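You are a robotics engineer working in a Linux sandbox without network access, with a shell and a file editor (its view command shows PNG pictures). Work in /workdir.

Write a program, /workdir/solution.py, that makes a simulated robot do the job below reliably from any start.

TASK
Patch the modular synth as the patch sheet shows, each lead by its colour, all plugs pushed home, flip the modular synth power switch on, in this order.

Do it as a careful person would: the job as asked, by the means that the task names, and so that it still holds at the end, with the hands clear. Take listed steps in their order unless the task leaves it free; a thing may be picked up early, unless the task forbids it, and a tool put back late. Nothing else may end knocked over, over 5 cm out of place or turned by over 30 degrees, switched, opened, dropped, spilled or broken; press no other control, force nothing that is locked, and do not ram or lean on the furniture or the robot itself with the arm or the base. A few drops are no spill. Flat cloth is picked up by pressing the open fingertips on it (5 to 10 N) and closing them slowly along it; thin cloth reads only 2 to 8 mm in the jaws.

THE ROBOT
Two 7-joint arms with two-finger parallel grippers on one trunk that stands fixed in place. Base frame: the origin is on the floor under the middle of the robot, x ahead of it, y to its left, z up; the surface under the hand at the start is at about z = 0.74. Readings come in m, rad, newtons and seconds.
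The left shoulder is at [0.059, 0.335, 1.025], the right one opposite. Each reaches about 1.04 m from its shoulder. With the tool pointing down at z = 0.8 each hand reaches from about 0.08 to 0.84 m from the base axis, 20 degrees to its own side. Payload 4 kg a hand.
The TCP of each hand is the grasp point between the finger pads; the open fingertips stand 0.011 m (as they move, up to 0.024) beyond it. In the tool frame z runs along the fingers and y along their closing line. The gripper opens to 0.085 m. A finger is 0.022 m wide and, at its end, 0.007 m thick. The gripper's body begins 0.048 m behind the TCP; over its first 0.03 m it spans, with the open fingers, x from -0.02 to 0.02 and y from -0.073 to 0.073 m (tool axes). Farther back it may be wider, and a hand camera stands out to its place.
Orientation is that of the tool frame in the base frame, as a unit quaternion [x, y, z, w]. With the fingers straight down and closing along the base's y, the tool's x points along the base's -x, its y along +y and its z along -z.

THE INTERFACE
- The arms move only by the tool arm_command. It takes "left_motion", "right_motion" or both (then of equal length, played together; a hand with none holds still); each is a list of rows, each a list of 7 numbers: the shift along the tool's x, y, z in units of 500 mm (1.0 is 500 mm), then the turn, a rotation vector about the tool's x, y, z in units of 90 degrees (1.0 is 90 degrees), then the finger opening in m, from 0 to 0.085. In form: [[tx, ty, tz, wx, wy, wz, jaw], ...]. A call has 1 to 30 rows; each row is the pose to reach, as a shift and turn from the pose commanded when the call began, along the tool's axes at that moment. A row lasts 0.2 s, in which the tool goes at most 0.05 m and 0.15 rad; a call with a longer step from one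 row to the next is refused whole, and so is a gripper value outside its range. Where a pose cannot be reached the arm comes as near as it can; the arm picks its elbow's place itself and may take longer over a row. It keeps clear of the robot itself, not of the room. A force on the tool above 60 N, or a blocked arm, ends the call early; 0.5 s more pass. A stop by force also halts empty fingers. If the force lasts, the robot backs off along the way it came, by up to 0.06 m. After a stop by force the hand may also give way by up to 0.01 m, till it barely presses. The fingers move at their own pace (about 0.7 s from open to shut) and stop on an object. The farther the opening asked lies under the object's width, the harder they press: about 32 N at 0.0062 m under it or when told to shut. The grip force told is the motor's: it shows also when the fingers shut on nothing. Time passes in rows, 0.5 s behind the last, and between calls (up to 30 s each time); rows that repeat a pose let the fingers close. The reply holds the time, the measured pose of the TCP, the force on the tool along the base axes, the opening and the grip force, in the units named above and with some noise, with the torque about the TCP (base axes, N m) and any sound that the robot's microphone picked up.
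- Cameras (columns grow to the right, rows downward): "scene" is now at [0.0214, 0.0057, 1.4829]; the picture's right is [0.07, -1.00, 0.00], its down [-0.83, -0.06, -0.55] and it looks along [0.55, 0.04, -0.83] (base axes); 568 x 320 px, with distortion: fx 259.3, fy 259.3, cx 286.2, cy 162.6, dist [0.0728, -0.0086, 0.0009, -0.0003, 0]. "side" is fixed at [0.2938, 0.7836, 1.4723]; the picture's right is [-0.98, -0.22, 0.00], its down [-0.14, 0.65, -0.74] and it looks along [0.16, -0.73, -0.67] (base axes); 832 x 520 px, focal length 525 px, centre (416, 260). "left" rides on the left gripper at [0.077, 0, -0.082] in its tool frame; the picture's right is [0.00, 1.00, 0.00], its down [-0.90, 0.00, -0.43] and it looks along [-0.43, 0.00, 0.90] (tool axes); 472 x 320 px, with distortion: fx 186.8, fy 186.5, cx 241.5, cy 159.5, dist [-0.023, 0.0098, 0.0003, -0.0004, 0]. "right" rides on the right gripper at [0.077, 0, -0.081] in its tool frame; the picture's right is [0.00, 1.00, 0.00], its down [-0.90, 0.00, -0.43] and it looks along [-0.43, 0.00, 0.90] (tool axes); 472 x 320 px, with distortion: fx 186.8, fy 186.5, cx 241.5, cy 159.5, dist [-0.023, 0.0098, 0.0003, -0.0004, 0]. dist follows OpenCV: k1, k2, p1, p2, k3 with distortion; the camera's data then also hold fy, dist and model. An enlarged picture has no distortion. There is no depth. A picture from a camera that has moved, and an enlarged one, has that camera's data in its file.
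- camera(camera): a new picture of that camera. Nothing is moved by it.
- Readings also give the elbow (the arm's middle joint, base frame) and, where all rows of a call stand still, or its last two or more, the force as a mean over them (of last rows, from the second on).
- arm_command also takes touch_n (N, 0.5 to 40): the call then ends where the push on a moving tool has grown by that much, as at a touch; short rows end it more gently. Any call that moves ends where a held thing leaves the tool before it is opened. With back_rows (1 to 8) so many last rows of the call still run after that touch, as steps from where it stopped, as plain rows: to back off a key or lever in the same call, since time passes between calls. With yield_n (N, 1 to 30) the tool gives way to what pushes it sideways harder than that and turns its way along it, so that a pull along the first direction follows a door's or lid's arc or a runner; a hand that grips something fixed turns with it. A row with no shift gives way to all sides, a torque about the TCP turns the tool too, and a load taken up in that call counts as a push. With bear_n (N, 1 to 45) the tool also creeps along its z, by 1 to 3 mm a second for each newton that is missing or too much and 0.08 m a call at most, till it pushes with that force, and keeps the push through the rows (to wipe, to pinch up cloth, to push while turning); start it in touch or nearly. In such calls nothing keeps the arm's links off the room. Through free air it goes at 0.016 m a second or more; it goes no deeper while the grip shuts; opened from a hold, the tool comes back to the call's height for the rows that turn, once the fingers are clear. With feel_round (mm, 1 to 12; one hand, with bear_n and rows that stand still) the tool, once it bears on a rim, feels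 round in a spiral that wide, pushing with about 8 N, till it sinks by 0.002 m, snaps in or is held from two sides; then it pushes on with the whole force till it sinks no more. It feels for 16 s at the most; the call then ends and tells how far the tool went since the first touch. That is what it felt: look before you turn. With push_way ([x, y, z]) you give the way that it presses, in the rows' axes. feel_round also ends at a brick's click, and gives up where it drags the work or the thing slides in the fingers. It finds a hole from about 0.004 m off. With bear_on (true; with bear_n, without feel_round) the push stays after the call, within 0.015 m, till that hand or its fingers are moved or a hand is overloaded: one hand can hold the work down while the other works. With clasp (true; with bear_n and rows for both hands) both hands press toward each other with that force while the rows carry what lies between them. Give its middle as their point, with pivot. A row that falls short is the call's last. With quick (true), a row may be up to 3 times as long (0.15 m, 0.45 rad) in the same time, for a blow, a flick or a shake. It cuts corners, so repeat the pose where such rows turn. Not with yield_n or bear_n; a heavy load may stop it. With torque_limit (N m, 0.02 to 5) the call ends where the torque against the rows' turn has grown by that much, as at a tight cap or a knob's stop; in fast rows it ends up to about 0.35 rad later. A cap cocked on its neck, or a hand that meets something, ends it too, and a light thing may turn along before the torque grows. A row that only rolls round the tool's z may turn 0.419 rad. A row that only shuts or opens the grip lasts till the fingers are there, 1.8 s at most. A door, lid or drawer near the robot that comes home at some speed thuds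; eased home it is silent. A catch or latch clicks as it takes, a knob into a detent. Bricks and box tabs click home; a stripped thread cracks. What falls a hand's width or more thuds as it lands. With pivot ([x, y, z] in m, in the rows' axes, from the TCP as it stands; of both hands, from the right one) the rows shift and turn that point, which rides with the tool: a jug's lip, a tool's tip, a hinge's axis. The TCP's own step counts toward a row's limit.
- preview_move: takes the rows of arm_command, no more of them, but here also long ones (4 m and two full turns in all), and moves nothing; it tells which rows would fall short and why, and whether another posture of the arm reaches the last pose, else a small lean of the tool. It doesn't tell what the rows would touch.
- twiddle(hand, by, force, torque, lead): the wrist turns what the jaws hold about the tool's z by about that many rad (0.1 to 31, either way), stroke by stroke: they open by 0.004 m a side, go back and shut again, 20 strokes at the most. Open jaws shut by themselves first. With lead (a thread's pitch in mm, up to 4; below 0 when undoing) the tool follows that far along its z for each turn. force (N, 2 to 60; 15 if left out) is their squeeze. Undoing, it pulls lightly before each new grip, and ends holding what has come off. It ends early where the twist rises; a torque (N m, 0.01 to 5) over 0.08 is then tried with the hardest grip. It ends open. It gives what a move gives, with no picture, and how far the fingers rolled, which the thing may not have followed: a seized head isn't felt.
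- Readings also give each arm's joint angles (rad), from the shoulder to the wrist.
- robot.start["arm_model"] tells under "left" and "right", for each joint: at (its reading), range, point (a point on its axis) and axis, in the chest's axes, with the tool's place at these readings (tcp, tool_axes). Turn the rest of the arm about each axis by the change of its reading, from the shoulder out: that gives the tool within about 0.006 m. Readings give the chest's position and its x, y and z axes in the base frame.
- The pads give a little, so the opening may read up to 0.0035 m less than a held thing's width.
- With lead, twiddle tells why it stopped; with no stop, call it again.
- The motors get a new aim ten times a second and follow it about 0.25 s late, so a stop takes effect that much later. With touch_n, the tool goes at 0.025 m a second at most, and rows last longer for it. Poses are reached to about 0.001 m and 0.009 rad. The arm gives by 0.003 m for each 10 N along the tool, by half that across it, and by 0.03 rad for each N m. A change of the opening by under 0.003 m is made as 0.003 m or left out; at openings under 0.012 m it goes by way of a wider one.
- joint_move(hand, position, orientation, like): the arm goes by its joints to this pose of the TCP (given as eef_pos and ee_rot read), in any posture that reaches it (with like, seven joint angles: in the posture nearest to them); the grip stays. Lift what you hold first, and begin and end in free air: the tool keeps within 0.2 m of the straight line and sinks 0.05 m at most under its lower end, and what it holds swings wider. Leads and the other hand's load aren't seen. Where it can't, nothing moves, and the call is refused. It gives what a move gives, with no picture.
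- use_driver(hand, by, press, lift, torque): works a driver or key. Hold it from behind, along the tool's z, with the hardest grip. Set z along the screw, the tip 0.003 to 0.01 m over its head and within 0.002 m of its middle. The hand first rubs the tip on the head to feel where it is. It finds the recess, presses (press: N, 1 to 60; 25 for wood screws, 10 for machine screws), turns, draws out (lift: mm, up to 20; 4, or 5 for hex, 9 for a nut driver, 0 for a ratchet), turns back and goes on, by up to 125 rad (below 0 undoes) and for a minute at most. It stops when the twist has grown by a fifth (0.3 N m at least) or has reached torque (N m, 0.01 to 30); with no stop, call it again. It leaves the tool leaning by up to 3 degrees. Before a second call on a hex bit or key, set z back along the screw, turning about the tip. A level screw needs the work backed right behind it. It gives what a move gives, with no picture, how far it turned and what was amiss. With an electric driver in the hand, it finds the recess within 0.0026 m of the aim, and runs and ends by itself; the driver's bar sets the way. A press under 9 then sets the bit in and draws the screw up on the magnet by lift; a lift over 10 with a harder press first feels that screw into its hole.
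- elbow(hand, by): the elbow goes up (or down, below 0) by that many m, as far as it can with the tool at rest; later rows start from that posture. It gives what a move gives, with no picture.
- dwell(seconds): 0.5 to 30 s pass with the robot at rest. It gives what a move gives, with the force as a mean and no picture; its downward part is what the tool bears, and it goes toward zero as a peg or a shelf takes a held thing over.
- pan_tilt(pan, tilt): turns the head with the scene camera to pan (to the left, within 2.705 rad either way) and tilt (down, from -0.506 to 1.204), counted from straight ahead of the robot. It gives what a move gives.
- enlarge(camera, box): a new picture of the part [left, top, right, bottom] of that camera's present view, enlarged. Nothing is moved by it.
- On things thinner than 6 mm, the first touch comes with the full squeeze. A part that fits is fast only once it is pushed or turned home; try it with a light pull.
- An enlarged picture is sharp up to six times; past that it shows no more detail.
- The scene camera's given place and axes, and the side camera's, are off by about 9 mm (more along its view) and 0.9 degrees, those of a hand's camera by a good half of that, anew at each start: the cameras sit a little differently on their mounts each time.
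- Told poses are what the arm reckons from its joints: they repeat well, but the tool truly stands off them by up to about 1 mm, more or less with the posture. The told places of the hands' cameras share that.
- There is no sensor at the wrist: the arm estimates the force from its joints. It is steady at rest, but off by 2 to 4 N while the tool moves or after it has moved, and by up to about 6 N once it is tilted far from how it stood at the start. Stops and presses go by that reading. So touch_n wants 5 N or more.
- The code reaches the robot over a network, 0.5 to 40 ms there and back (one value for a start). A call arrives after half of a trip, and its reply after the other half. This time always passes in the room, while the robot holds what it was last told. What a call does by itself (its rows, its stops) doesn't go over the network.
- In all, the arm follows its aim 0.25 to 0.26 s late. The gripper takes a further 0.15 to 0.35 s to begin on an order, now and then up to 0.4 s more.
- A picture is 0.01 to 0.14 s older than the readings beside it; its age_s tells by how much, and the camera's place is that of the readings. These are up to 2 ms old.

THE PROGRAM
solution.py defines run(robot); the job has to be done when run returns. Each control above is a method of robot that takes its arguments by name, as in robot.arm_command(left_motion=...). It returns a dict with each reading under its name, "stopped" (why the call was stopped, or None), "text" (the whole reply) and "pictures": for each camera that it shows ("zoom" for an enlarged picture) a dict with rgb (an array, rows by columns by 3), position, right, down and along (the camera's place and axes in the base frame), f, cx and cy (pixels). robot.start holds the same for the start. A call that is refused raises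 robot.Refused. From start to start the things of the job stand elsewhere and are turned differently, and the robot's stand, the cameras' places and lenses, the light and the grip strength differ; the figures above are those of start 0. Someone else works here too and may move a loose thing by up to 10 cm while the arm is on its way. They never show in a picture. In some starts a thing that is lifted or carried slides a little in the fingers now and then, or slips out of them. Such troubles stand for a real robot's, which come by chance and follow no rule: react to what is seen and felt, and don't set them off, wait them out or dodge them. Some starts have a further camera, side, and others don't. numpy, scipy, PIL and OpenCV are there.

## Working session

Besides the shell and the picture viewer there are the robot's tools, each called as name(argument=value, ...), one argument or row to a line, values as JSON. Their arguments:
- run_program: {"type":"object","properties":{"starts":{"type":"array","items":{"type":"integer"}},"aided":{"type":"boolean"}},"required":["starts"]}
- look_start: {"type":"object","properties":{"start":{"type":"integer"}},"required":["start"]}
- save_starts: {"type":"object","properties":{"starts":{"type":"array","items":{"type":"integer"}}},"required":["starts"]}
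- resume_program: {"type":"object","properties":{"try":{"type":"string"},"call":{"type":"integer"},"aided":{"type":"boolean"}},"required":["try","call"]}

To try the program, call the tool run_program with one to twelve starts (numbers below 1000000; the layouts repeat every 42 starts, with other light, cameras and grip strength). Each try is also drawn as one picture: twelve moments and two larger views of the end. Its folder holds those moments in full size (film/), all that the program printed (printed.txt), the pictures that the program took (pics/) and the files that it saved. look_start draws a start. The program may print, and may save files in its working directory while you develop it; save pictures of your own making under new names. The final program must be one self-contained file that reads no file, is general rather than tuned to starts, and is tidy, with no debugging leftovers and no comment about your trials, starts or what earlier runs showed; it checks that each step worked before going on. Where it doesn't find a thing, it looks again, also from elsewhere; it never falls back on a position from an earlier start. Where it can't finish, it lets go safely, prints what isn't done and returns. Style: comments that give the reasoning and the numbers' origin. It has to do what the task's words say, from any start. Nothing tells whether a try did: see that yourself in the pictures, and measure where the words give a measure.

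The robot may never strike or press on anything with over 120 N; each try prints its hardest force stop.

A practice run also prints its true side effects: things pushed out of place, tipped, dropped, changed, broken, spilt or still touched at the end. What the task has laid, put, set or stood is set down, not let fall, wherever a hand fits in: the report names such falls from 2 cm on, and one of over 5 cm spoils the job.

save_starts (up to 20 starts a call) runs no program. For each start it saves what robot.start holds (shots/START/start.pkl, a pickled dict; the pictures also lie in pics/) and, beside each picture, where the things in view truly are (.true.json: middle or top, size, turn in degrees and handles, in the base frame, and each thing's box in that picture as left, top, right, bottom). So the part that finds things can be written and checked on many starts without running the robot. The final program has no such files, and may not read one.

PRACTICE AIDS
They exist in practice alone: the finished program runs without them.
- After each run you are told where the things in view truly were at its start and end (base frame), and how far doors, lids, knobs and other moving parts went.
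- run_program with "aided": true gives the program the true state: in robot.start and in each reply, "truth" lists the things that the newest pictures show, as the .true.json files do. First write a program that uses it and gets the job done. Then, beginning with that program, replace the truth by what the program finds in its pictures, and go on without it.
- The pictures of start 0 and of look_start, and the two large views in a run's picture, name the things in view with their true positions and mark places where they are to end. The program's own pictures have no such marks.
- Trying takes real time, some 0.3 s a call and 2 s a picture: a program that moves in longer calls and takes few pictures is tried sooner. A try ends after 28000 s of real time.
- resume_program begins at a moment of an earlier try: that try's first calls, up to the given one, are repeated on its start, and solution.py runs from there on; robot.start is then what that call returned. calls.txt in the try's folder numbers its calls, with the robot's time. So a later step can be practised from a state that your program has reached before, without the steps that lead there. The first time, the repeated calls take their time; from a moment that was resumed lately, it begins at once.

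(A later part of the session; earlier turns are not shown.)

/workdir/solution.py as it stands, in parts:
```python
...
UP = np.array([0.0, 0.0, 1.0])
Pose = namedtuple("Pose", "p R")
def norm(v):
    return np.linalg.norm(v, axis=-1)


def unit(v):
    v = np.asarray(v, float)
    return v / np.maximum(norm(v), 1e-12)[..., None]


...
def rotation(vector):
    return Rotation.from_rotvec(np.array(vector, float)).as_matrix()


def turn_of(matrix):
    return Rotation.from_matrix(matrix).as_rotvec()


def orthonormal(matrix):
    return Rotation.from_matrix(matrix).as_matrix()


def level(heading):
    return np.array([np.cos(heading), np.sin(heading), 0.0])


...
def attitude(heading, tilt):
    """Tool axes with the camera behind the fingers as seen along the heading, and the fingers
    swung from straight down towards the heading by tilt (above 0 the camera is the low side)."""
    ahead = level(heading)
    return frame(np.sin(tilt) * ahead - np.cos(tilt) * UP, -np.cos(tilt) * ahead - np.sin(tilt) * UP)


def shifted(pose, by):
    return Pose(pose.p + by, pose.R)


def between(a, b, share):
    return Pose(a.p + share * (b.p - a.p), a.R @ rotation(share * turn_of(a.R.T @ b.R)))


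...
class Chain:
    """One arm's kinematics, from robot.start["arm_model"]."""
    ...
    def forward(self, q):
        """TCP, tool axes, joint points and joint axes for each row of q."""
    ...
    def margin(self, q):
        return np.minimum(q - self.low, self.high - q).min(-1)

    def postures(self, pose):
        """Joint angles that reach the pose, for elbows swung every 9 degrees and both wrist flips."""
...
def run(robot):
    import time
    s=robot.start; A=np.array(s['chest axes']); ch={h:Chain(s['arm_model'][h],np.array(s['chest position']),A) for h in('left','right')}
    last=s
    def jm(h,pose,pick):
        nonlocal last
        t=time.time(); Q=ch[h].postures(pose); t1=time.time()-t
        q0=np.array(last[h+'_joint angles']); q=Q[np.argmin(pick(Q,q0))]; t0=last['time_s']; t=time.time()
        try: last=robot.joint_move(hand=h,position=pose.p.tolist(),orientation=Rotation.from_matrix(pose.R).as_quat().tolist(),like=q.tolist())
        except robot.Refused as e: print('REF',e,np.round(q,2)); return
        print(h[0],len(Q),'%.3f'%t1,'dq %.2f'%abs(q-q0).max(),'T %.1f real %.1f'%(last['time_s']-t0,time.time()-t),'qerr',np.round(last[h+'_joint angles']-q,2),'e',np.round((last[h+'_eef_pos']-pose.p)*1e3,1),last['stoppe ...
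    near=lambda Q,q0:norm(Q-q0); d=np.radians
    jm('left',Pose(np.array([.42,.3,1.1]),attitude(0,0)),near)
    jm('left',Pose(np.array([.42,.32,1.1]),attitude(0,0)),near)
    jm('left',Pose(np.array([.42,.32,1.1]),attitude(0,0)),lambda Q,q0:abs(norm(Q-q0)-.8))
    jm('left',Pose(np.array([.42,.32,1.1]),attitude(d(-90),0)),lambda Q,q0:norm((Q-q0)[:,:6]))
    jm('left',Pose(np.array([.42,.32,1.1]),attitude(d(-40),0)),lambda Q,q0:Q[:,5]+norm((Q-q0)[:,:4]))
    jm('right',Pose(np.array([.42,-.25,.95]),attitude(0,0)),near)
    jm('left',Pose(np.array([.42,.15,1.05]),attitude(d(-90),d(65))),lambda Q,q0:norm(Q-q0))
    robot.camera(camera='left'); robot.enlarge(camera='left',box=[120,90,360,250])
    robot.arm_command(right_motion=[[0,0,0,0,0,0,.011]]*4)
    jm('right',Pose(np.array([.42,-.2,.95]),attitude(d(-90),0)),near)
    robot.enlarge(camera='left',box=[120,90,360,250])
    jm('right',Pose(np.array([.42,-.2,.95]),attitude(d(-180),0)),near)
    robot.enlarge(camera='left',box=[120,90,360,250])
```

View /workdir/v/a.png

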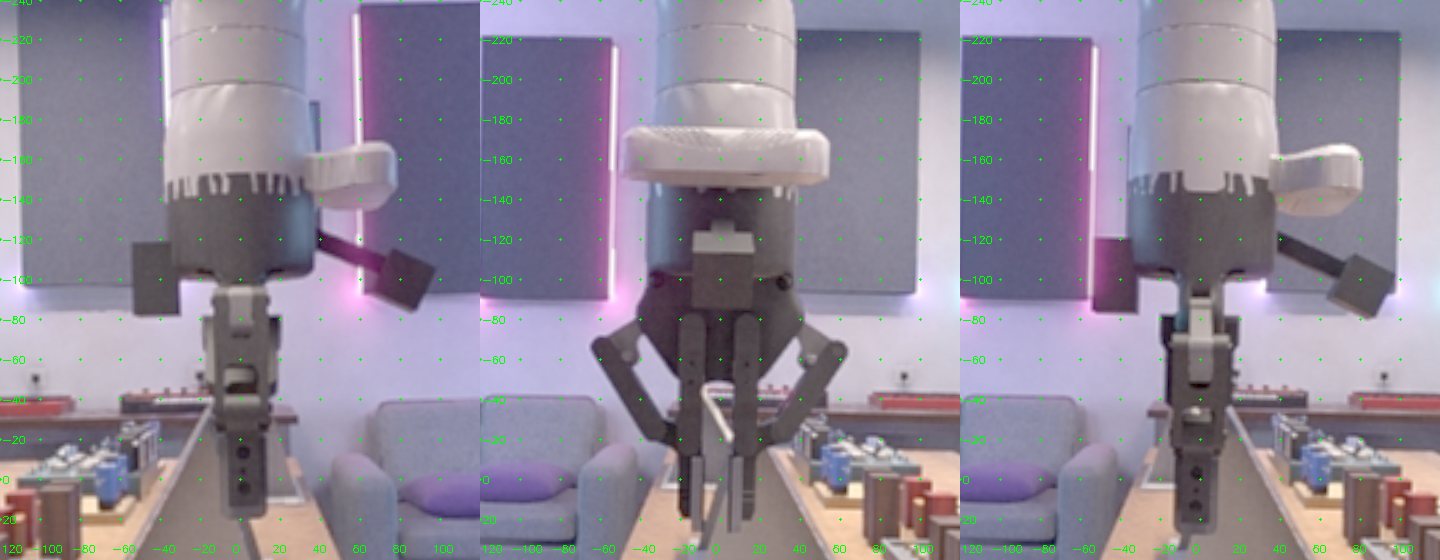

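```bash
cd /workdir; cat > src/00_head.py <<'E'
"""Patch the modular synth as its patch sheet shows, then switch it on."""

from collections import namedtuple

import cv2
import numpy as np
from scipy import ndimage
from scipy.optimize import least_squares, linear_sum_assignment
from scipy.spatial.distance import cdist
from scipy.spatial.transform import Rotation

TABLE_Z = 0.74          # as given; replaced by the panel's measured height less PANEL_HEIGHT
JOINT_MARGIN = 0.08     # rad kept from every joint's end

# The synth's make, in m, in panel axes: u to the right, v away from the player, w up,
# from the middle of the third module's face plate.
PITCH = 0.0573                      # from module to module
ROWS = (0.0115, -0.0231, -0.0577)   # v of the three jacks of a module
PLATE = (0.0284, 0.0823)            # half sides of a face plate; plates 0, 2 and 4 are white
PANEL_HEIGHT = 0.062                # over the table
CASE = ((-0.165, -0.092, -0.07), (0.264, 0.092, 0.005))
KNOB_V, KNOB_HEIGHT, KNOB_RADIUS = 0.053, 0.022, 0.011
ROCKER = (0.2195, -0.031)


class Trouble(Exception):
    """A step did not work out; the caller may try another way."""


E
cat > src/30_room.py <<'E'
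# ---------------------------------------------------------------- obstacles and routes

class Panel:
    """Where the synth's front panel lies."""

    def __init__(self, origin, yaw):
        self.origin, self.yaw = np.array(origin), yaw
        self.axes = np.array([level(yaw - np.pi / 2), level(yaw), UP])

    def place(self, uvw):
        return self.origin + np.asarray(uvw) @ self.axes

    def local(self, points):
        return (points - self.origin) @ self.axes.T

    def jack(self, jack):
        column, row = jack
        return self.place([(column - 2) * PITCH, ROWS[row], 0.001])


def box_distance(points, low, high):
    out = np.maximum(np.asarray(low) - points, points - np.asarray(high))
    return norm(np.maximum(out, 0)) + np.minimum(out.max(-1), 0)


def post_distance(points, foot, height, radius):
    rel = points - foot
    rel[..., 2] -= np.clip(rel[..., 2], 0, height - radius)
    return norm(rel) - radius


def fingertip(gap):
    """How far the fingertips stand beyond the TCP: they swing on 57.5 mm links, from 11 mm (open) to 24 mm."""
    return np.sqrt(0.0575 ** 2 - (gap / 2 - 0.0057) ** 2) - 0.033


FINGER_BALLS = 10


def hand_balls(gap):
    """The hand's outline as balls (x, y, z, radius) in tool axes; the first FINGER_BALLS are the fingers."""
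    h, tip = gap / 2, fingertip(gap)
    paired = [(x, h + 0.007, tip - back, 0.007) for x in (-0.004, 0.004) for back in (0.007, 0.019)]
    paired += [(0, h + 0.006, tip - 0.033, 0.012), (0, h + 0.022, tip - 0.049, 0.013),
               (0, 0.038 + 0.58 * h, -0.045 - 0.4 * h, 0.012), (0, 0.053 + 0.15 * h, -0.066 - 0.5 * h, 0.013),
               (0, 0.012 + h / 2, -0.045, 0.02), (0, 0.025, -0.08, 0.024), (0.06, 0.026, -0.152, 0.025)]
    single = [(0, 0, -z, 0.041) for z in (0.125, 0.165, 0.21, 0.26)]
    single += [(-0.043, 0, -0.097, 0.022), (0.083, 0, -0.099, 0.021), (0.055, 0, -0.113, 0.012), (0.06, 0, -0.152, 0.025)]
    return np.array([(x, side * y, z, r) for x, y, z, r in paired for side in (1, -1)] + single)


def hand_outline(p, rot, gap):
    balls = hand_balls(gap)
    return p[:, None] + balls[:, :3] @ rot.transpose(0, 2, 1), balls[:, 3]


def arm_outline(chain, q, gap):
    """Middles and radii of balls round hand, forearm and upper arm, for each row of q."""
    p, rot, joints, _ = chain.forward(q)
    middles, radii = hand_outline(p, rot, gap)
    share = np.linspace(0, 1, 7)[:-1, None]
    links = [joints[:, a, None] * (1 - share) + joints[:, b, None] * share for a, b in ((5, 3), (3, 1))]
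    return np.concatenate([middles, *links], 1), np.r_[radii, np.full(12, 0.058)]


class Room:
    """What the arms must keep off."""

    def __init__(self):
        self.panel = None
        self.sheet = None       # (middle of the lower edge, axes: along it, up its face, out of its face)
        self.plugged = {}       # jack -> colour

    @property
    def table(self):
        return TABLE_Z if self.panel is None else self.panel.origin[2] - PANEL_HEIGHT

    def clearance(self, middles, radii, loops=False, skip=None):
        """Least room round each set of balls. Fingers may come down to the table. With loops, the air
        that the plugged leads arch through counts too; skip is a jack whose plug is meant to be touched."""
        room = middles[..., 2] - self.table
        room[:, :FINGER_BALLS] += 0.02
        room = np.minimum(room, post_distance(middles, (0, 0, TABLE_Z), 0.85, 0.07))    # the head's mast
        for side in (-1, 1):                                                            # the arms' pedestals
            room[:, :-9] = np.minimum(room[:, :-9], post_distance(middles[:, :-9], (0.06, 0.33 * side, TABLE_Z), 0.35, 0.065))
        if self.panel is not None:
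            local = self.panel.local(middles)
            room = np.minimum(room, box_distance(local, *CASE))
            posts = [((c - 2) * PITCH, KNOB_V, KNOB_HEIGHT + 0.004, KNOB_RADIUS) for c in range(6)]
            posts += [((c - 2) * PITCH, ROWS[r], 0.042, 0.006) for c, r in self.plugged if (c, r) != skip]
            posts += [(ROCKER[0], ROCKER[1] + v, 0.017, 0.011) for v in (-0.009, 0.009)]
            for u, v, height, radius in posts:
                room = np.minimum(room, post_distance(local, (u, v, 0), height, radius))
            if loops and self.plugged:
                room = np.minimum(room, box_distance(local, (-0.15, -0.08, 0), (0.21, 0.12, 0.16)))
        if self.sheet is not None:
            local = (middles - self.sheet[0]) @ self.sheet[1].T
            room = np.minimum(room, box_distance(local, (-SHEET[0] / 2, 0, -0.2), (SHEET[0] / 2, SHEET[1], 0)) - 0.012)
        return (room - radii).min(-1)


def apart(middles, radii, other_middles, other_radii):
    """Least distance from each set of balls to one other set."""
    gaps = cdist(middles.reshape(-1, 3), other_middles) - other_radii
    return (gaps.min(1).reshape(len(middles), len(radii)) - radii).min(-1)


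def strain(chain, q):
    """What speaks against a posture: joints near their ends, a low elbow, a straight wrist or shoulder."""
    elbow = chain.forward(q)[2][:, 3, 2]
    return (6 * np.maximum(0, 0.3 - chain.margin(q)) + 5 * np.maximum(0, 1.22 - elbow)
            + 3 * np.maximum(0, 0.45 - q[:, 3]) + 2 * np.maximum(0, 0.25 - abs(q[:, 5])) + 2 * np.maximum(0, 0.2 - abs(q[:, 1])))


def steps_through(poses):
    """The poses with others put in, 6 cm or 0.3 rad apart at most, and where the given ones stand in that list."""
    steps, marks = [poses[0]], [0]
    for a, b in zip(poses, poses[1:]):
        n = int(max(norm(b.p - a.p) / 0.06, norm(turn_of(a.R.T @ b.R)) / 0.3)) + 1
        steps += [between(a, b, k / n) for k in range(1, n + 1)]
        marks.append(len(steps) - 1)
    return steps, marks


def thread(chain, steps, free, first, first_cost=None):
    """Cheapest run of postures through the steps that begins with one of first (dynamic programming).
    free(q, k) tells which postures are clear at step k. Gives (cost, postures), or None."""
    cost = np.zeros(len(first)) if first_cost is None else first_cost
    layers, links = [first], []
    for k, pose in enumerate(steps[1:], 1):
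        before, q = layers[-1], chain.postures(pose)
        if not len(q) or not len(before):
            return None
        q = q[free(q, k)]
        travel = norm(q[None] - before[:, None])
        i, j = np.nonzero(travel < 1.8)
        if not len(i):
            return None
        # Two postures follow one another only if the tool stays on its way half way between them.
        half = between(steps[k - 1], pose, 0.5)
        p, rot = chain.forward((before[i] + q[j]) / 2)[:2]
        keep = (norm(p - half.p) < 0.012) & ((rot * half.R).sum((1, 2)) > 2.99)
        total = np.full(travel.shape, np.inf)
        total[i[keep], j[keep]] = (cost[:, None] + 0.3 * travel + 0.3 * travel ** 2)[i[keep], j[keep]]
        alive = np.isfinite(total.min(0))
        if not alive.any():
            return None
        layers.append(q[alive])
        links.append(total.argmin(0)[alive])
        cost = total.min(0)[alive] + strain(chain, q[alive]) * (1.0 if k == len(steps) - 1 else 0.15)
    if not len(cost):
        return None
    index = [int(cost.argmin())]
    for link in links[::-1]:
        index.append(link[index[-1]])
    return cost.min(), np.array([layer[i] for layer, i in zip(layers, index[::-1])])


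E
cat > src/40_hand.py <<'E'
# ---------------------------------------------------------------- one hand

class Hand:
    """Moves one arm. Long moves go by joints, in postures planned here; short ones go straight."""

    def __init__(self, job, name):
        self.job, self.name, self.side = job, name, 1 if name == "left" else -1
        start = job.reading
        self.chain = Chain(start["arm_model"][name], np.array(start["chest position"]), np.array(start["chest axes"]))
        self.aim = self.pose
        self.jaw = min(self.gap, 0.085)
        self.other = None

    def read(self, what):
        return self.job.reading[f"{self.name}_{what}"]

    @property
    def pose(self):
        return Pose(np.array(self.read("eef_pos")), Rotation.from_quat(self.read("ee_rot")).as_matrix())

    @property
    def q(self):
        return np.array(self.read("joint angles"))

    @property
    def gap(self):
        return self.read("finger_gap")

    @property
    def force(self):
        return np.array(self.read("ft_force"))

    def outline(self):
        middles, radii = arm_outline(self.chain, self.q[None], self.gap)
        return middles[0], radii

    def room_round(self, q, gap=None, loops=False, alone=False, skip=None):
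        """Least room round the arm in each posture; the other arm counts as 12 mm stouter than it is."""
        middles, radii = arm_outline(self.chain, q, self.gap if gap is None else gap)
        room = self.job.room.clearance(middles, radii, loops, skip)
        return room if alone else np.minimum(room, apart(middles, radii, *self.other.outline()) - 0.012)

    # -- straight moves

    def rows(self, pose, step, jaw):
        shift, turn = self.aim.R.T @ (pose.p - self.aim.p), turn_of(self.aim.R.T @ pose.R)
        n = min(26, int(max(norm(shift) / step, norm(turn) / 0.12)) + 1)
        return [[*(shift * k / n / 0.5).tolist(), *(turn * k / n / (np.pi / 2)).tolist(), float(jaw)] for k in range(1, n + 1)]

    def slide(self, pose, step=0.03, jaw=None, rest=0, **options):
        """Straight to the pose, then so many rows at rest. Tells whether it got there unstopped."""
        self.jaw = self.jaw if jaw is None else jaw
        rows = self.rows(pose, step, self.jaw)
        reply = self.job.call("arm_command", **{f"{self.name}_motion": rows + rows[-1:] * rest}, **options)
        short = bool(reply["stopped"]) or "out of reach" in reply["text"]
        self.aim = self.pose if short else pose
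        return not short

    def nudge(self, by, **options):
        return self.slide(shifted(self.aim, by), **options)

    def grip(self, jaw):
        self.slide(self.aim, jaw=jaw, rest=2)

    # -- moves by joints

    def swing(self, q):
        """To the posture q, all joints together; in pieces, since the robot refuses wide swings."""
        begin = self.q
        pieces = int(abs(q - begin).max() / 1.3) + 1
        for k in range(1, pieces + 1):
            self.joint_step(begin + (q - begin) * k / pieces)

    def joint_step(self, q, halvings=2):
        p, rot = (a[0] for a in self.chain.forward(q[None])[:2])
        try:
            reply = self.job.call("joint_move", hand=self.name, position=p.tolist(),
                                  orientation=Rotation.from_matrix(rot).as_quat().tolist(), like=q.tolist())
        except self.job.robot.Refused as refusal:
            if not halvings:
                raise Trouble(f"the {self.name} arm's move was refused ({refusal})")
            self.joint_step((self.q + q) / 2, halvings - 1)
            return self.joint_step(q, halvings - 1)
        self.aim = self.pose if reply["stopped"] else Pose(p, rot)
        if reply["stopped"] and norm(self.pose.p - p) > 0.01:
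            raise Trouble(f"the {self.name} arm was stopped ({reply['stopped']})")

    def way_to(self, goal, loops=True):
        """Postures that lead the empty hand to the posture goal, over the things on the table."""
        begin = self.q
        ends = np.array([begin, goal])
        need = min(0.02, self.room_round(ends, loops=loops).min() - 0.003)
        floor = min(self.job.room.table + 0.17, arm_outline(self.chain, ends, self.gap)[0][..., 2].min() - 0.01)

        def clear(a, b):
            q = np.linspace(a, b, int(abs(b - a).max() / 0.06) + 3)
            middles = arm_outline(self.chain, q, self.gap)[0]
            # The rest of the bench holds things that are not modelled: stay high and near the work.
            return (middles[..., 2].min() > floor and abs(middles[..., 1]).max() < 0.9 and middles[..., 0].min() > -0.25
                    and self.room_round(q, loops=loops).min() > need)

        if clear(begin, goal):
            return [goal]
        random = np.random.default_rng(0)
        for spread in np.repeat([0.15, 0.3, 0.5, 0.8], 40):
            for shares in ([0.5], [0.25, 0.75]):
                vias = [begin + share * (goal - begin) + random.normal(0, spread, 7) for share in shares]
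                way = [begin, *vias, goal]
                if self.chain.margin(np.array(vias)).min() > JOINT_MARGIN and all(map(clear, way, way[1:])):
                    return way[1:]
        return None

    def plan(self, poses, gap=None, alone_from=99, skip=None, here=None):
        """Postures for a run of poses that the hand may begin in any posture: (cost, postures) or None.
        From the pose numbered alone_from on, the other arm is taken to have made way."""
        steps, marks = steps_through(poses)
        shared = marks[alone_from] if alone_from < len(marks) else len(steps)

        def free(q, k):
            return self.room_round(q, gap, alone=k >= shared, skip=skip) > 0.002

        first = self.chain.postures(steps[0])
        if not len(first):
            return None
        first = first[free(first, 0)]
        far = abs(first - (self.q if here is None else here)).max(-1)
        return thread(self.chain, steps, free, first, 0.25 * far + strain(self.chain, first))

    def fly(self, poses, loops=True, **options):
        """Empty-handed to the first of the poses, in a posture from which the others can follow."""
        planned = self.plan(poses, **options)
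        way = planned and self.way_to(planned[1][0], loops)
        if not way:
            raise Trouble(f"the {self.name} hand has no clear way")
        for q in way:
            self.swing(q)


E
cat > src/50_view.py <<'E'
# ---------------------------------------------------------------- pictures

class View:
    """A picture with its camera. mount is the error of that camera's told pose (shift and turn, own axes)."""

    def __init__(self, picture, camera, mount):
        self.rgb, self.camera = np.ascontiguousarray(picture["rgb"]), camera
        self.told = Pose(np.array(picture["position"], float),
                         orthonormal(np.array([picture["right"], picture["down"], picture["along"]]).T))
        self.f = np.array([picture["f"], picture.get("fy", picture["f"])])
        self.middle = np.array([picture["cx"], picture["cy"]]) - 0.5     # array indices count pixel middles
        self.dist = np.array(picture.get("dist", np.zeros(5)), float)
        self.size = np.array(self.rgb.shape[1::-1])
        self.remount(mount)

    def remount(self, mount):
        self.p, self.R = self.told.p + self.told.R @ mount[:3], self.told.R @ rotation(mount[3:])

    def depth(self, points):
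        return (points - self.p) @ self.R[:, 2]

    def project(self, points):
        local = (np.asarray(points) - self.p) @ self.R
        x, y = np.moveaxis(np.clip(local[..., :2] / np.maximum(local[..., 2:], 1e-6), -2, 2), -1, 0)
        k1, k2, p1, p2, k3 = self.dist
        r = x * x + y * y
        g = 1 + r * (k1 + r * (k2 + r * k3))
        return self.middle + self.f * np.stack([x * g + 2 * p1 * x * y + p2 * (r + 2 * x * x),
                                                y * g + p1 * (r + 2 * y * y) + 2 * p2 * x * y], -1)

    def ray(self, pixels):
        pixels = np.asarray(pixels, float)
        flat = ((pixels - self.middle) / self.f).reshape(-1, 1, 2)
        flat = cv2.undistortPoints(flat, np.eye(3), self.dist).reshape(pixels.shape)
        return unit(np.concatenate([flat, np.ones_like(flat[..., :1])], -1) @ self.R.T)

    def on_level(self, pixels, z):
        rays = self.ray(pixels)
        return self.p + rays * (z - self.p[2]) / rays[..., 2:]

    def shows(self, points, border=0):
        pixels = self.project(points)
        return ((pixels >= border) & (pixels <= self.size - 1 - border)).all(-1) & (self.depth(points) > 0.02)

    def sample(self, points, image=None):
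        """The image's values at a 2-d array of points in the room; 0 outside the picture."""
        return lookup(self.rgb if image is None else image, self.project(points))


def lookup(image, pixels, outside=0):
    pixels = pixels.astype(np.float32)
    return cv2.remap(image, pixels[..., 0], pixels[..., 1], cv2.INTER_LINEAR, borderValue=outside)


def falling_edges(image, pixels, normals, reach):
    """Along each normal, within reach pixels, the place where the image falls most steeply, and that slope."""
    offsets = np.arange(-reach - 1, reach + 1.01, 0.25)
    tangents = normals[:, ::-1] * [1, -1]
    lines = pixels[:, None] + offsets[:, None] * normals[:, None]
    profile = np.mean([lookup(image, lines + k * tangents[:, None], np.nan) for k in (-1, 0, 1)], 0)
    slope = -4 * ndimage.gaussian_filter1d(profile, 3, axis=1, order=1, mode="nearest")
    slope[~np.isfinite(slope).all(1)] = 0
    row, best = np.arange(len(slope)), slope[:, 3:-3].argmax(1) + 3
    a, b, c = slope[row, best - 1], slope[row, best], slope[row, best + 1]
    found = offsets[best] + 0.125 * np.clip((a - c) / np.minimum(a - 2 * b + c, -1e-9), -1, 1)
    return pixels + found[:, None] * normals, np.where((b >= a) & (b >= c), b, 0)


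def image_normals(view, points, tangents, outwards):
    pixels = view.project(points)
    along = unit(view.project(points + 0.001 * tangents) - pixels)
    normals = along[:, ::-1] * [1, -1]
    return pixels, normals * np.sign(((view.project(points + 0.001 * outwards) - pixels) * normals).sum(1))[:, None]


# ---------------------------------------------------------------- the panel

def find_panel(view):
    """Rough place of the panel, from its stripes of three white and three dark plates; None if not in view."""
    step = 0.004
    grid = np.arange(-190, 190) * step
    bright = np.log(view.rgb.min(2) + np.float32(12))
    best, found = 0.55, None        # the white plates are over twice as bright as the dark ones
    for yaw in np.radians(np.arange(-45, 46, 2.5)):
        trial = Panel((0.55, 0, TABLE_Z + PANEL_HEIGHT), yaw)
        points = trial.place(np.stack(np.broadcast_arrays(grid, grid[90:-90, None], 0), -1))
        patch = cv2.blur(view.sample(points, bright), (11, 12))
        at = {(c, j): np.roll(patch, (-j, -round((c - 2) * PITCH / step)), (0, 1)) for c in range(6) for j in (-28, -14, 0, 14, 28)}
        score = sum(np.min([at[c, j] for c in (0, 2, 4)], 0) - np.max([at[c, j] for c in (1, 3, 5)], 0) for j in (-14, 0, 14)) / 3
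        score += 0.05 * sum(at[c, j] - at[c, 2 * j] for c in (0, 2, 4) for j in (-14, 14))
        score[~view.shows(points, 8)] = 0
        if score.max() > best:
            best, found = score.max(), Panel(points[np.unravel_index(score.argmax(), score.shape)], yaw)
    return found


def plate_rims():
    """Points on the rims of the white plates and the way out of the plate there, in panel axes."""
    rims = [((c * PITCH + s * PLATE[0], t * PLATE[1], 0), (s, 0, 0))
            for c in (-2, 0, 2) for s in (-1, 1) for t in np.linspace(-0.88, 0.88, 23)]
    rims += [((c * PITCH + t * PLATE[0], s * PLATE[1], 0), (0, s, 0))
             for c in (-2, 0, 2) for s in (-1, 1) for t in np.linspace(-0.75, 0.75, 9)]
    return np.array(rims).transpose(1, 0, 2)


def seen_rims(view, panel, reach):
    """The plates' rims as the view shows them, sought within reach (m): their points, pixels and normals."""
    local, outwards = plate_rims()
    keep = view.shows(panel.place(local), 3)
    local, outwards = local[keep], outwards[keep] @ panel.axes
    if not len(local):
        return local, np.zeros((0, 2)), np.zeros((0, 2))
    points = panel.place(local)
    pixels, normals = image_normals(view, points, np.cross(outwards, UP), outwards)
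    reach = max(2.0, reach * view.f[0] / np.median(view.depth(points)))
    pixels, slope = falling_edges(view.rgb.min(2).astype(np.float32), pixels, normals, reach)
    keep = slope > max(4, 0.3 * np.percentile(slope, 80))
    return local[keep], pixels[keep], normals[keep]


def fit_panel(views, panel, mounts=None, reaches=(0.014, 0.008, 0.004, 0.002)):
    """Fit the panel to the rims in the views, and with it the errors of the cameras named in mounts.
    Gives the panel, the mounts and the share of rim points in view that agree within a pixel."""
    names = list(mounts or ())
    x = np.concatenate([panel.origin, [panel.yaw], *(mounts[name] for name in names)])

    def unpack(x):
        fitted = dict(zip(names, x[4:].reshape(-1, 6)))
        for view in views:
            if view.camera in fitted:
                view.remount(fitted[view.camera])
        return Panel(x[:3], x[3]), fitted

    def misses(x):
        trial = unpack(x)[0]
        rims = [((view.project(trial.place(local)) - pixels) * normals).sum(1)
                for view, (local, pixels, normals) in zip(views, seen)]
        # Weak priors: the mounts are off by some 6 mm and 0.6 degrees, and the table's height is about as told.
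        return np.concatenate([*rims, (x[4:].reshape(-1, 6) / np.repeat([0.012, 0.02], 3)).ravel(),
                               [(x[2] - TABLE_Z - PANEL_HEIGHT) / 0.02]])

    for reach in reaches:
        seen = [seen_rims(view, unpack(x)[0], reach) for view in views]
        x = least_squares(misses, x, loss="cauchy", f_scale=max(0.6, reach * 200), x_scale=0.001, max_nfev=25).x
    panel, fitted = unpack(x)
    in_view = sum(view.shows(panel.place(plate_rims()[0]), 3).sum() for view in views)
    return panel, fitted, (abs(misses(x)[:sum(len(rims[0]) for rims in seen)]) < 1).sum() / max(in_view, 40)


E
cat > x_job.py <<'E'
SHEET=(.36,.27)
class Job:
    def __init__(self, robot):
        self.robot, self.reading, self.room = robot, robot.start, Room()
        self.hands = {name: Hand(self, name) for name in ("left", "right")}
        self.left, self.right = self.hands.values()
        self.left.other, self.right.other = self.right, self.left
        self.mounts = {name: np.zeros(6) for name in ("scene", "left", "right")}
        self.lenses = {name: View(robot.start["pictures"][name], name, np.zeros(6)) for name in self.mounts}
    def call(self, control, **arguments):
        self.reading = getattr(self.robot, control)(**arguments)
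        return self.reading
    def look(self, camera):
        return View(self.robot.camera(camera=camera)["pictures"][camera], camera, self.mounts[camera])
    def zoom(self, wide, points):
        pixels = wide.project(points)
        half = np.maximum((pixels.max(0) - pixels.min(0)) / 2 / wide.size, 1 / 12).max().clip(max=0.5) * wide.size
        middle = np.clip((pixels.max(0) + pixels.min(0)) / 2, half, wide.size - half)
        box = np.round(np.r_[middle - half, middle + half]).astype(int).tolist()
        return View(self.robot.enlarge(camera=wide.camera, box=box)["pictures"]["zoom"], wide.camera, self.mounts[wide.camera])
def facing(target,R,dist):
    return Pose(target-R@(np.array([.077,0,-.082])+dist*np.array([-.43,0,.903])),R)
def run(robot):
    import pickle,time
    t0=time.time()
    j=Job(robot); d=np.radians; data={}
    for h in j.hands.values(): h.fly([Pose(np.array([.36,.42*h.side,1.13]),attitude(d(20)*h.side,0))])
    w=j.look('scene'); P=find_panel(w); j.room.panel=P
    j.room.sheet=(P.place([0,.2,-.06]),np.array([P.axes[0],unit(UP+.3*P.axes[1]),unit(.3*UP-P.axes[1])]))
    data['wide']=w
    data['panel']=j.zoom(w,P.place([[-.17,-.1,0],[.17,.1,0]]))
    data['sheet']=j.zoom(w,P.place([[-.25,.2,-.06],[.3,.2,-.06],[-.25,.45,.22],[.3,.45,.22]]))
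    data['tiles']=[j.zoom(w,P.place([[u,v,-.06],[u+.42,v,-.06]])) for u in(-.5,-.16,.22) for v in(-.13,.16)]
    data['cal']=[]
    for h in j.hands.values():
        s=h.side
        for (u,v,head,tilt,dist) in [(-.09,0,45,0,.24),(.06,0,0,-18,.26),(.0,0,-45,10,.22),(-.08,0,-15,38,.22),(.08,-.02,20,25,.2)]:
            try: h.fly([facing(P.place([u*s,v,0]),attitude(d(head)*s,d(tilt)),dist)])
            except Trouble as e: print(e); continue
            data['cal'].append(j.look(h.name))
        for (u,v) in [(.05-.36*s,-.13),(.05-.36*s,.14)]:
            try: h.fly([facing(P.place([u,v,-.06]),attitude(d(10)*s,d(-10)),.3)])
            except Trouble as e: print(e); continue
            v_=j.look(h.name); data['tiles'].append(j.zoom(v_,P.place([[u-.12,v,-.06],[u+.12,v,-.06]])))
        h.fly([Pose(np.array([.36,.42*h.side,1.13]),attitude(d(20)*h.side,0))])
    P2,m,ok=fit_panel(data['cal'],P,{k:np.zeros(6) for k in('left','right')})
    print(P.origin.round(3),P2.origin.round(4),round(P2.yaw,4),{k:(v*1e3).round(1).tolist() for k,v in m.items()},round(ok,2),round(time.time()-t0))
    pickle.dump({k:([x.__dict__ for x in v] if isinstance(v,list) else v.__dict__) for k,v in data.items()},open('data.pkl','wb'))
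E
cat src/00* src/10* src/20* src/30* src/40* src/50* x_job.py > solution.py; python -c "import solution"
```

```text
(no output)
```

run_program(
  starts=[0,9],
)

```text
start 0: the program crashed; ended at 80 s after 53 calls; force stops 0; side effects: none; picture: runs/012_start0/film.png
truly, at the start (base frame, m): yellow patch lead middle [0.348, 0.236, 0.743]; yellow plug middle [0.354, 0.41, 0.746], turned -7.0 degrees; yellow plug middle [0.341, 0.063, 0.746], turned -7.0 degrees; blue patch lead middle [0.343, -0.208, 0.743]; blue plug middle [0.333, -0.035, 0.746], turned -1.0 degrees; blue plug middle [0.352, -0.382, 0.746], turned -1.0 degrees; green patch lead middle [0.404, 0.2, 0.743]; green plug middle [0.428, 0.372, 0.746], turned -13.0 degrees; green plug middle [0.378, 0.028, 0.746], turned -12.0 degrees; red patch lead middle [0.383, -0.216, 0.743]; red plug middle [0.377, -0.042, 0.746], turned -2.0 degrees; red plug middle [0.388, -0.389, 0.746], turned -2.0 degrees; purple patch lead middle [0.678, 0.185, 0.743]; purple plug middle [0.641, 0.355, 0.746], turned 4.0 degrees; purple plug middle [0.715, 0.014, 0.746], turned 8.0 degrees; orange patch lead middle [0.674, -0.24, 0.743]
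truly, at the end (base frame, m): yellow patch lead middle [0.348, 0.236, 0.743]; yellow plug middle [0.354, 0.41, 0.746], turned -7.0 degrees; yellow plug middle [0.341, 0.063, 0.746], turned -7.0 degrees; blue patch lead middle [0.343, -0.208, 0.743]; blue plug middle [0.333, -0.035, 0.746], turned -1.0 degrees; blue plug middle [0.352, -0.382, 0.746], turned -1.0 degrees; green patch lead middle [0.404, 0.2, 0.743]; green plug middle [0.428, 0.372, 0.746], turned -13.0 degrees; green plug middle [0.378, 0.028, 0.746], turned -12.0 degrees; red patch lead middle [0.383, -0.216, 0.743]; red plug middle [0.377, -0.042, 0.746], turned -2.0 degrees; red plug middle [0.388, -0.389, 0.746], turned -2.0 degrees; purple patch lead middle [0.678, 0.185, 0.743]; purple plug middle [0.641, 0.355, 0.746], turned 4.0 degrees; purple plug middle [0.715, 0.014, 0.746], turned 8.0 degrees; orange patch lead middle [0.674, -0.24, 0.743]
the left hand has no clear way
the right hand has no clear way
[ 0.508 -0.05   0.802] [ 0.4994 -0.0469  0.7998] 0.0175 {'left': [-5.7, -3.3, -3.4, 4.3, 0.9, -9.9], 'right': [-3.1, -1.7, 7.9, 3.2, 1.9, -9.2]} 0.79 76
Traceback (most recent call last):
  File "solution.py", line 658, in run
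    pickle.dump({k:([x.__dict__ for x in v] if isinstance(v,list) else v.__dict__) for k,v in data.items()},open('data.pkl','wb'))
    ~~~~~~~~~~~^^^^^^^^^^^^^^^^^^^^^^^^^^^^^^^^^^^^^^^^^^^^^^^^^^^^^^^^^^^^^^^^^^^^^^^^^^^^^^^^^^^^^^^^^^^^^^^^^^^^^^^^^^^^^^^^^^^
_pickle.PicklingError: Can't pickle <class '<run_path>.Pose'>: import of module '<run_path>' failed

start 9: the program crashed; ended at 86 s after 54 calls; force stops 0; side effects: none; picture: runs/012_start9/film.png
truly, at the start (base frame, m): yellow patch lead middle [0.347, 0.341, 0.743]; yellow plug middle [0.354, 0.515, 0.746], turned -7.0 degrees; yellow plug middle [0.339, 0.168, 0.746], turned -7.0 degrees; blue patch lead middle [0.341, -0.089, 0.743]; blue plug middle [0.329, 0.084, 0.746], turned -1.0 degrees; blue plug middle [0.352, -0.263, 0.746], turned 0.0 degrees; green patch lead middle [0.396, 0.306, 0.743]; green plug middle [0.41, 0.48, 0.746], turned -9.0 degrees; green plug middle [0.382, 0.133, 0.746], turned -8.0 degrees; red patch lead middle [0.401, -0.114, 0.743]; red plug middle [0.381, 0.059, 0.746], turned 3.0 degrees; red plug middle [0.422, -0.286, 0.746], turned 3.0 degrees; purple patch lead middle [0.647, 0.255, 0.743]; purple plug middle [0.609, 0.425, 0.746], turned 10.0 degrees; purple plug middle [0.686, 0.085, 0.746], turned 10.0 degrees; orange patch lead middle [0.677, -0.089, 0.743]
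truly, at the end (base frame, m): yellow patch lead middle [0.347, 0.341, 0.743]; yellow plug middle [0.354, 0.515, 0.746], turned -7.0 degrees; yellow plug middle [0.339, 0.168, 0.746], turned -7.0 degrees; blue patch lead middle [0.341, -0.089, 0.743]; blue plug middle [0.329, 0.084, 0.746], turned -1.0 degrees; blue plug middle [0.352, -0.263, 0.746], turned 0.0 degrees; green patch lead middle [0.396, 0.306, 0.743]; green plug middle [0.41, 0.48, 0.746], turned -9.0 degrees; green plug middle [0.382, 0.133, 0.746], turned -8.0 degrees; red patch lead middle [0.401, -0.114, 0.743]; red plug middle [0.381, 0.059, 0.746], turned 3.0 degrees; red plug middle [0.422, -0.286, 0.746], turned 3.0 degrees; purple patch lead middle [0.647, 0.255, 0.743]; purple plug middle [0.609, 0.425, 0.746], turned 10.0 degrees; purple plug middle [0.686, 0.085, 0.746], turned 10.0 degrees; orange patch lead middle [0.677, -0.089, 0.743]
the left hand has no clear way
the right hand has no clear way
the right hand has no clear way
[0.506 0.178 0.802] [0.5001 0.1874 0.8012] -0.0097 {'left': [2.9, 5.3, 11.7, 8.4, -2.1, -8.4], 'right': [-3.3, -1.9, 5.9, -3.1, -0.6, -1.6]} 0.9 83
Traceback (most recent call last):
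  File "solution.py", line 658, in run
    pickle.dump({k:([x.__dict__ for x in v] if isinstance(v,list) else v.__dict__) for k,v in data.items()},open('data.pkl','wb'))
    ~~~~~~~~~~~^^^^^^^^^^^^^^^^^^^^^^^^^^^^^^^^^^^^^^^^^^^^^^^^^^^^^^^^^^^^^^^^^^^^^^^^^^^^^^^^^^^^^^^^^^^^^^^^^^^^^^^^^^^^^^^^^^^
_pickle.PicklingError: Can't pickle <class '<run_path>.Pose'>: import of module '<run_path>' failed
```

```bash
cd /workdir
sed -i '/pickle.dump/d' x_job.py; cat src/00* src/10* src/20* src/30* src/40* src/50* x_job.py > solution.py
```

```text
(no output)
```

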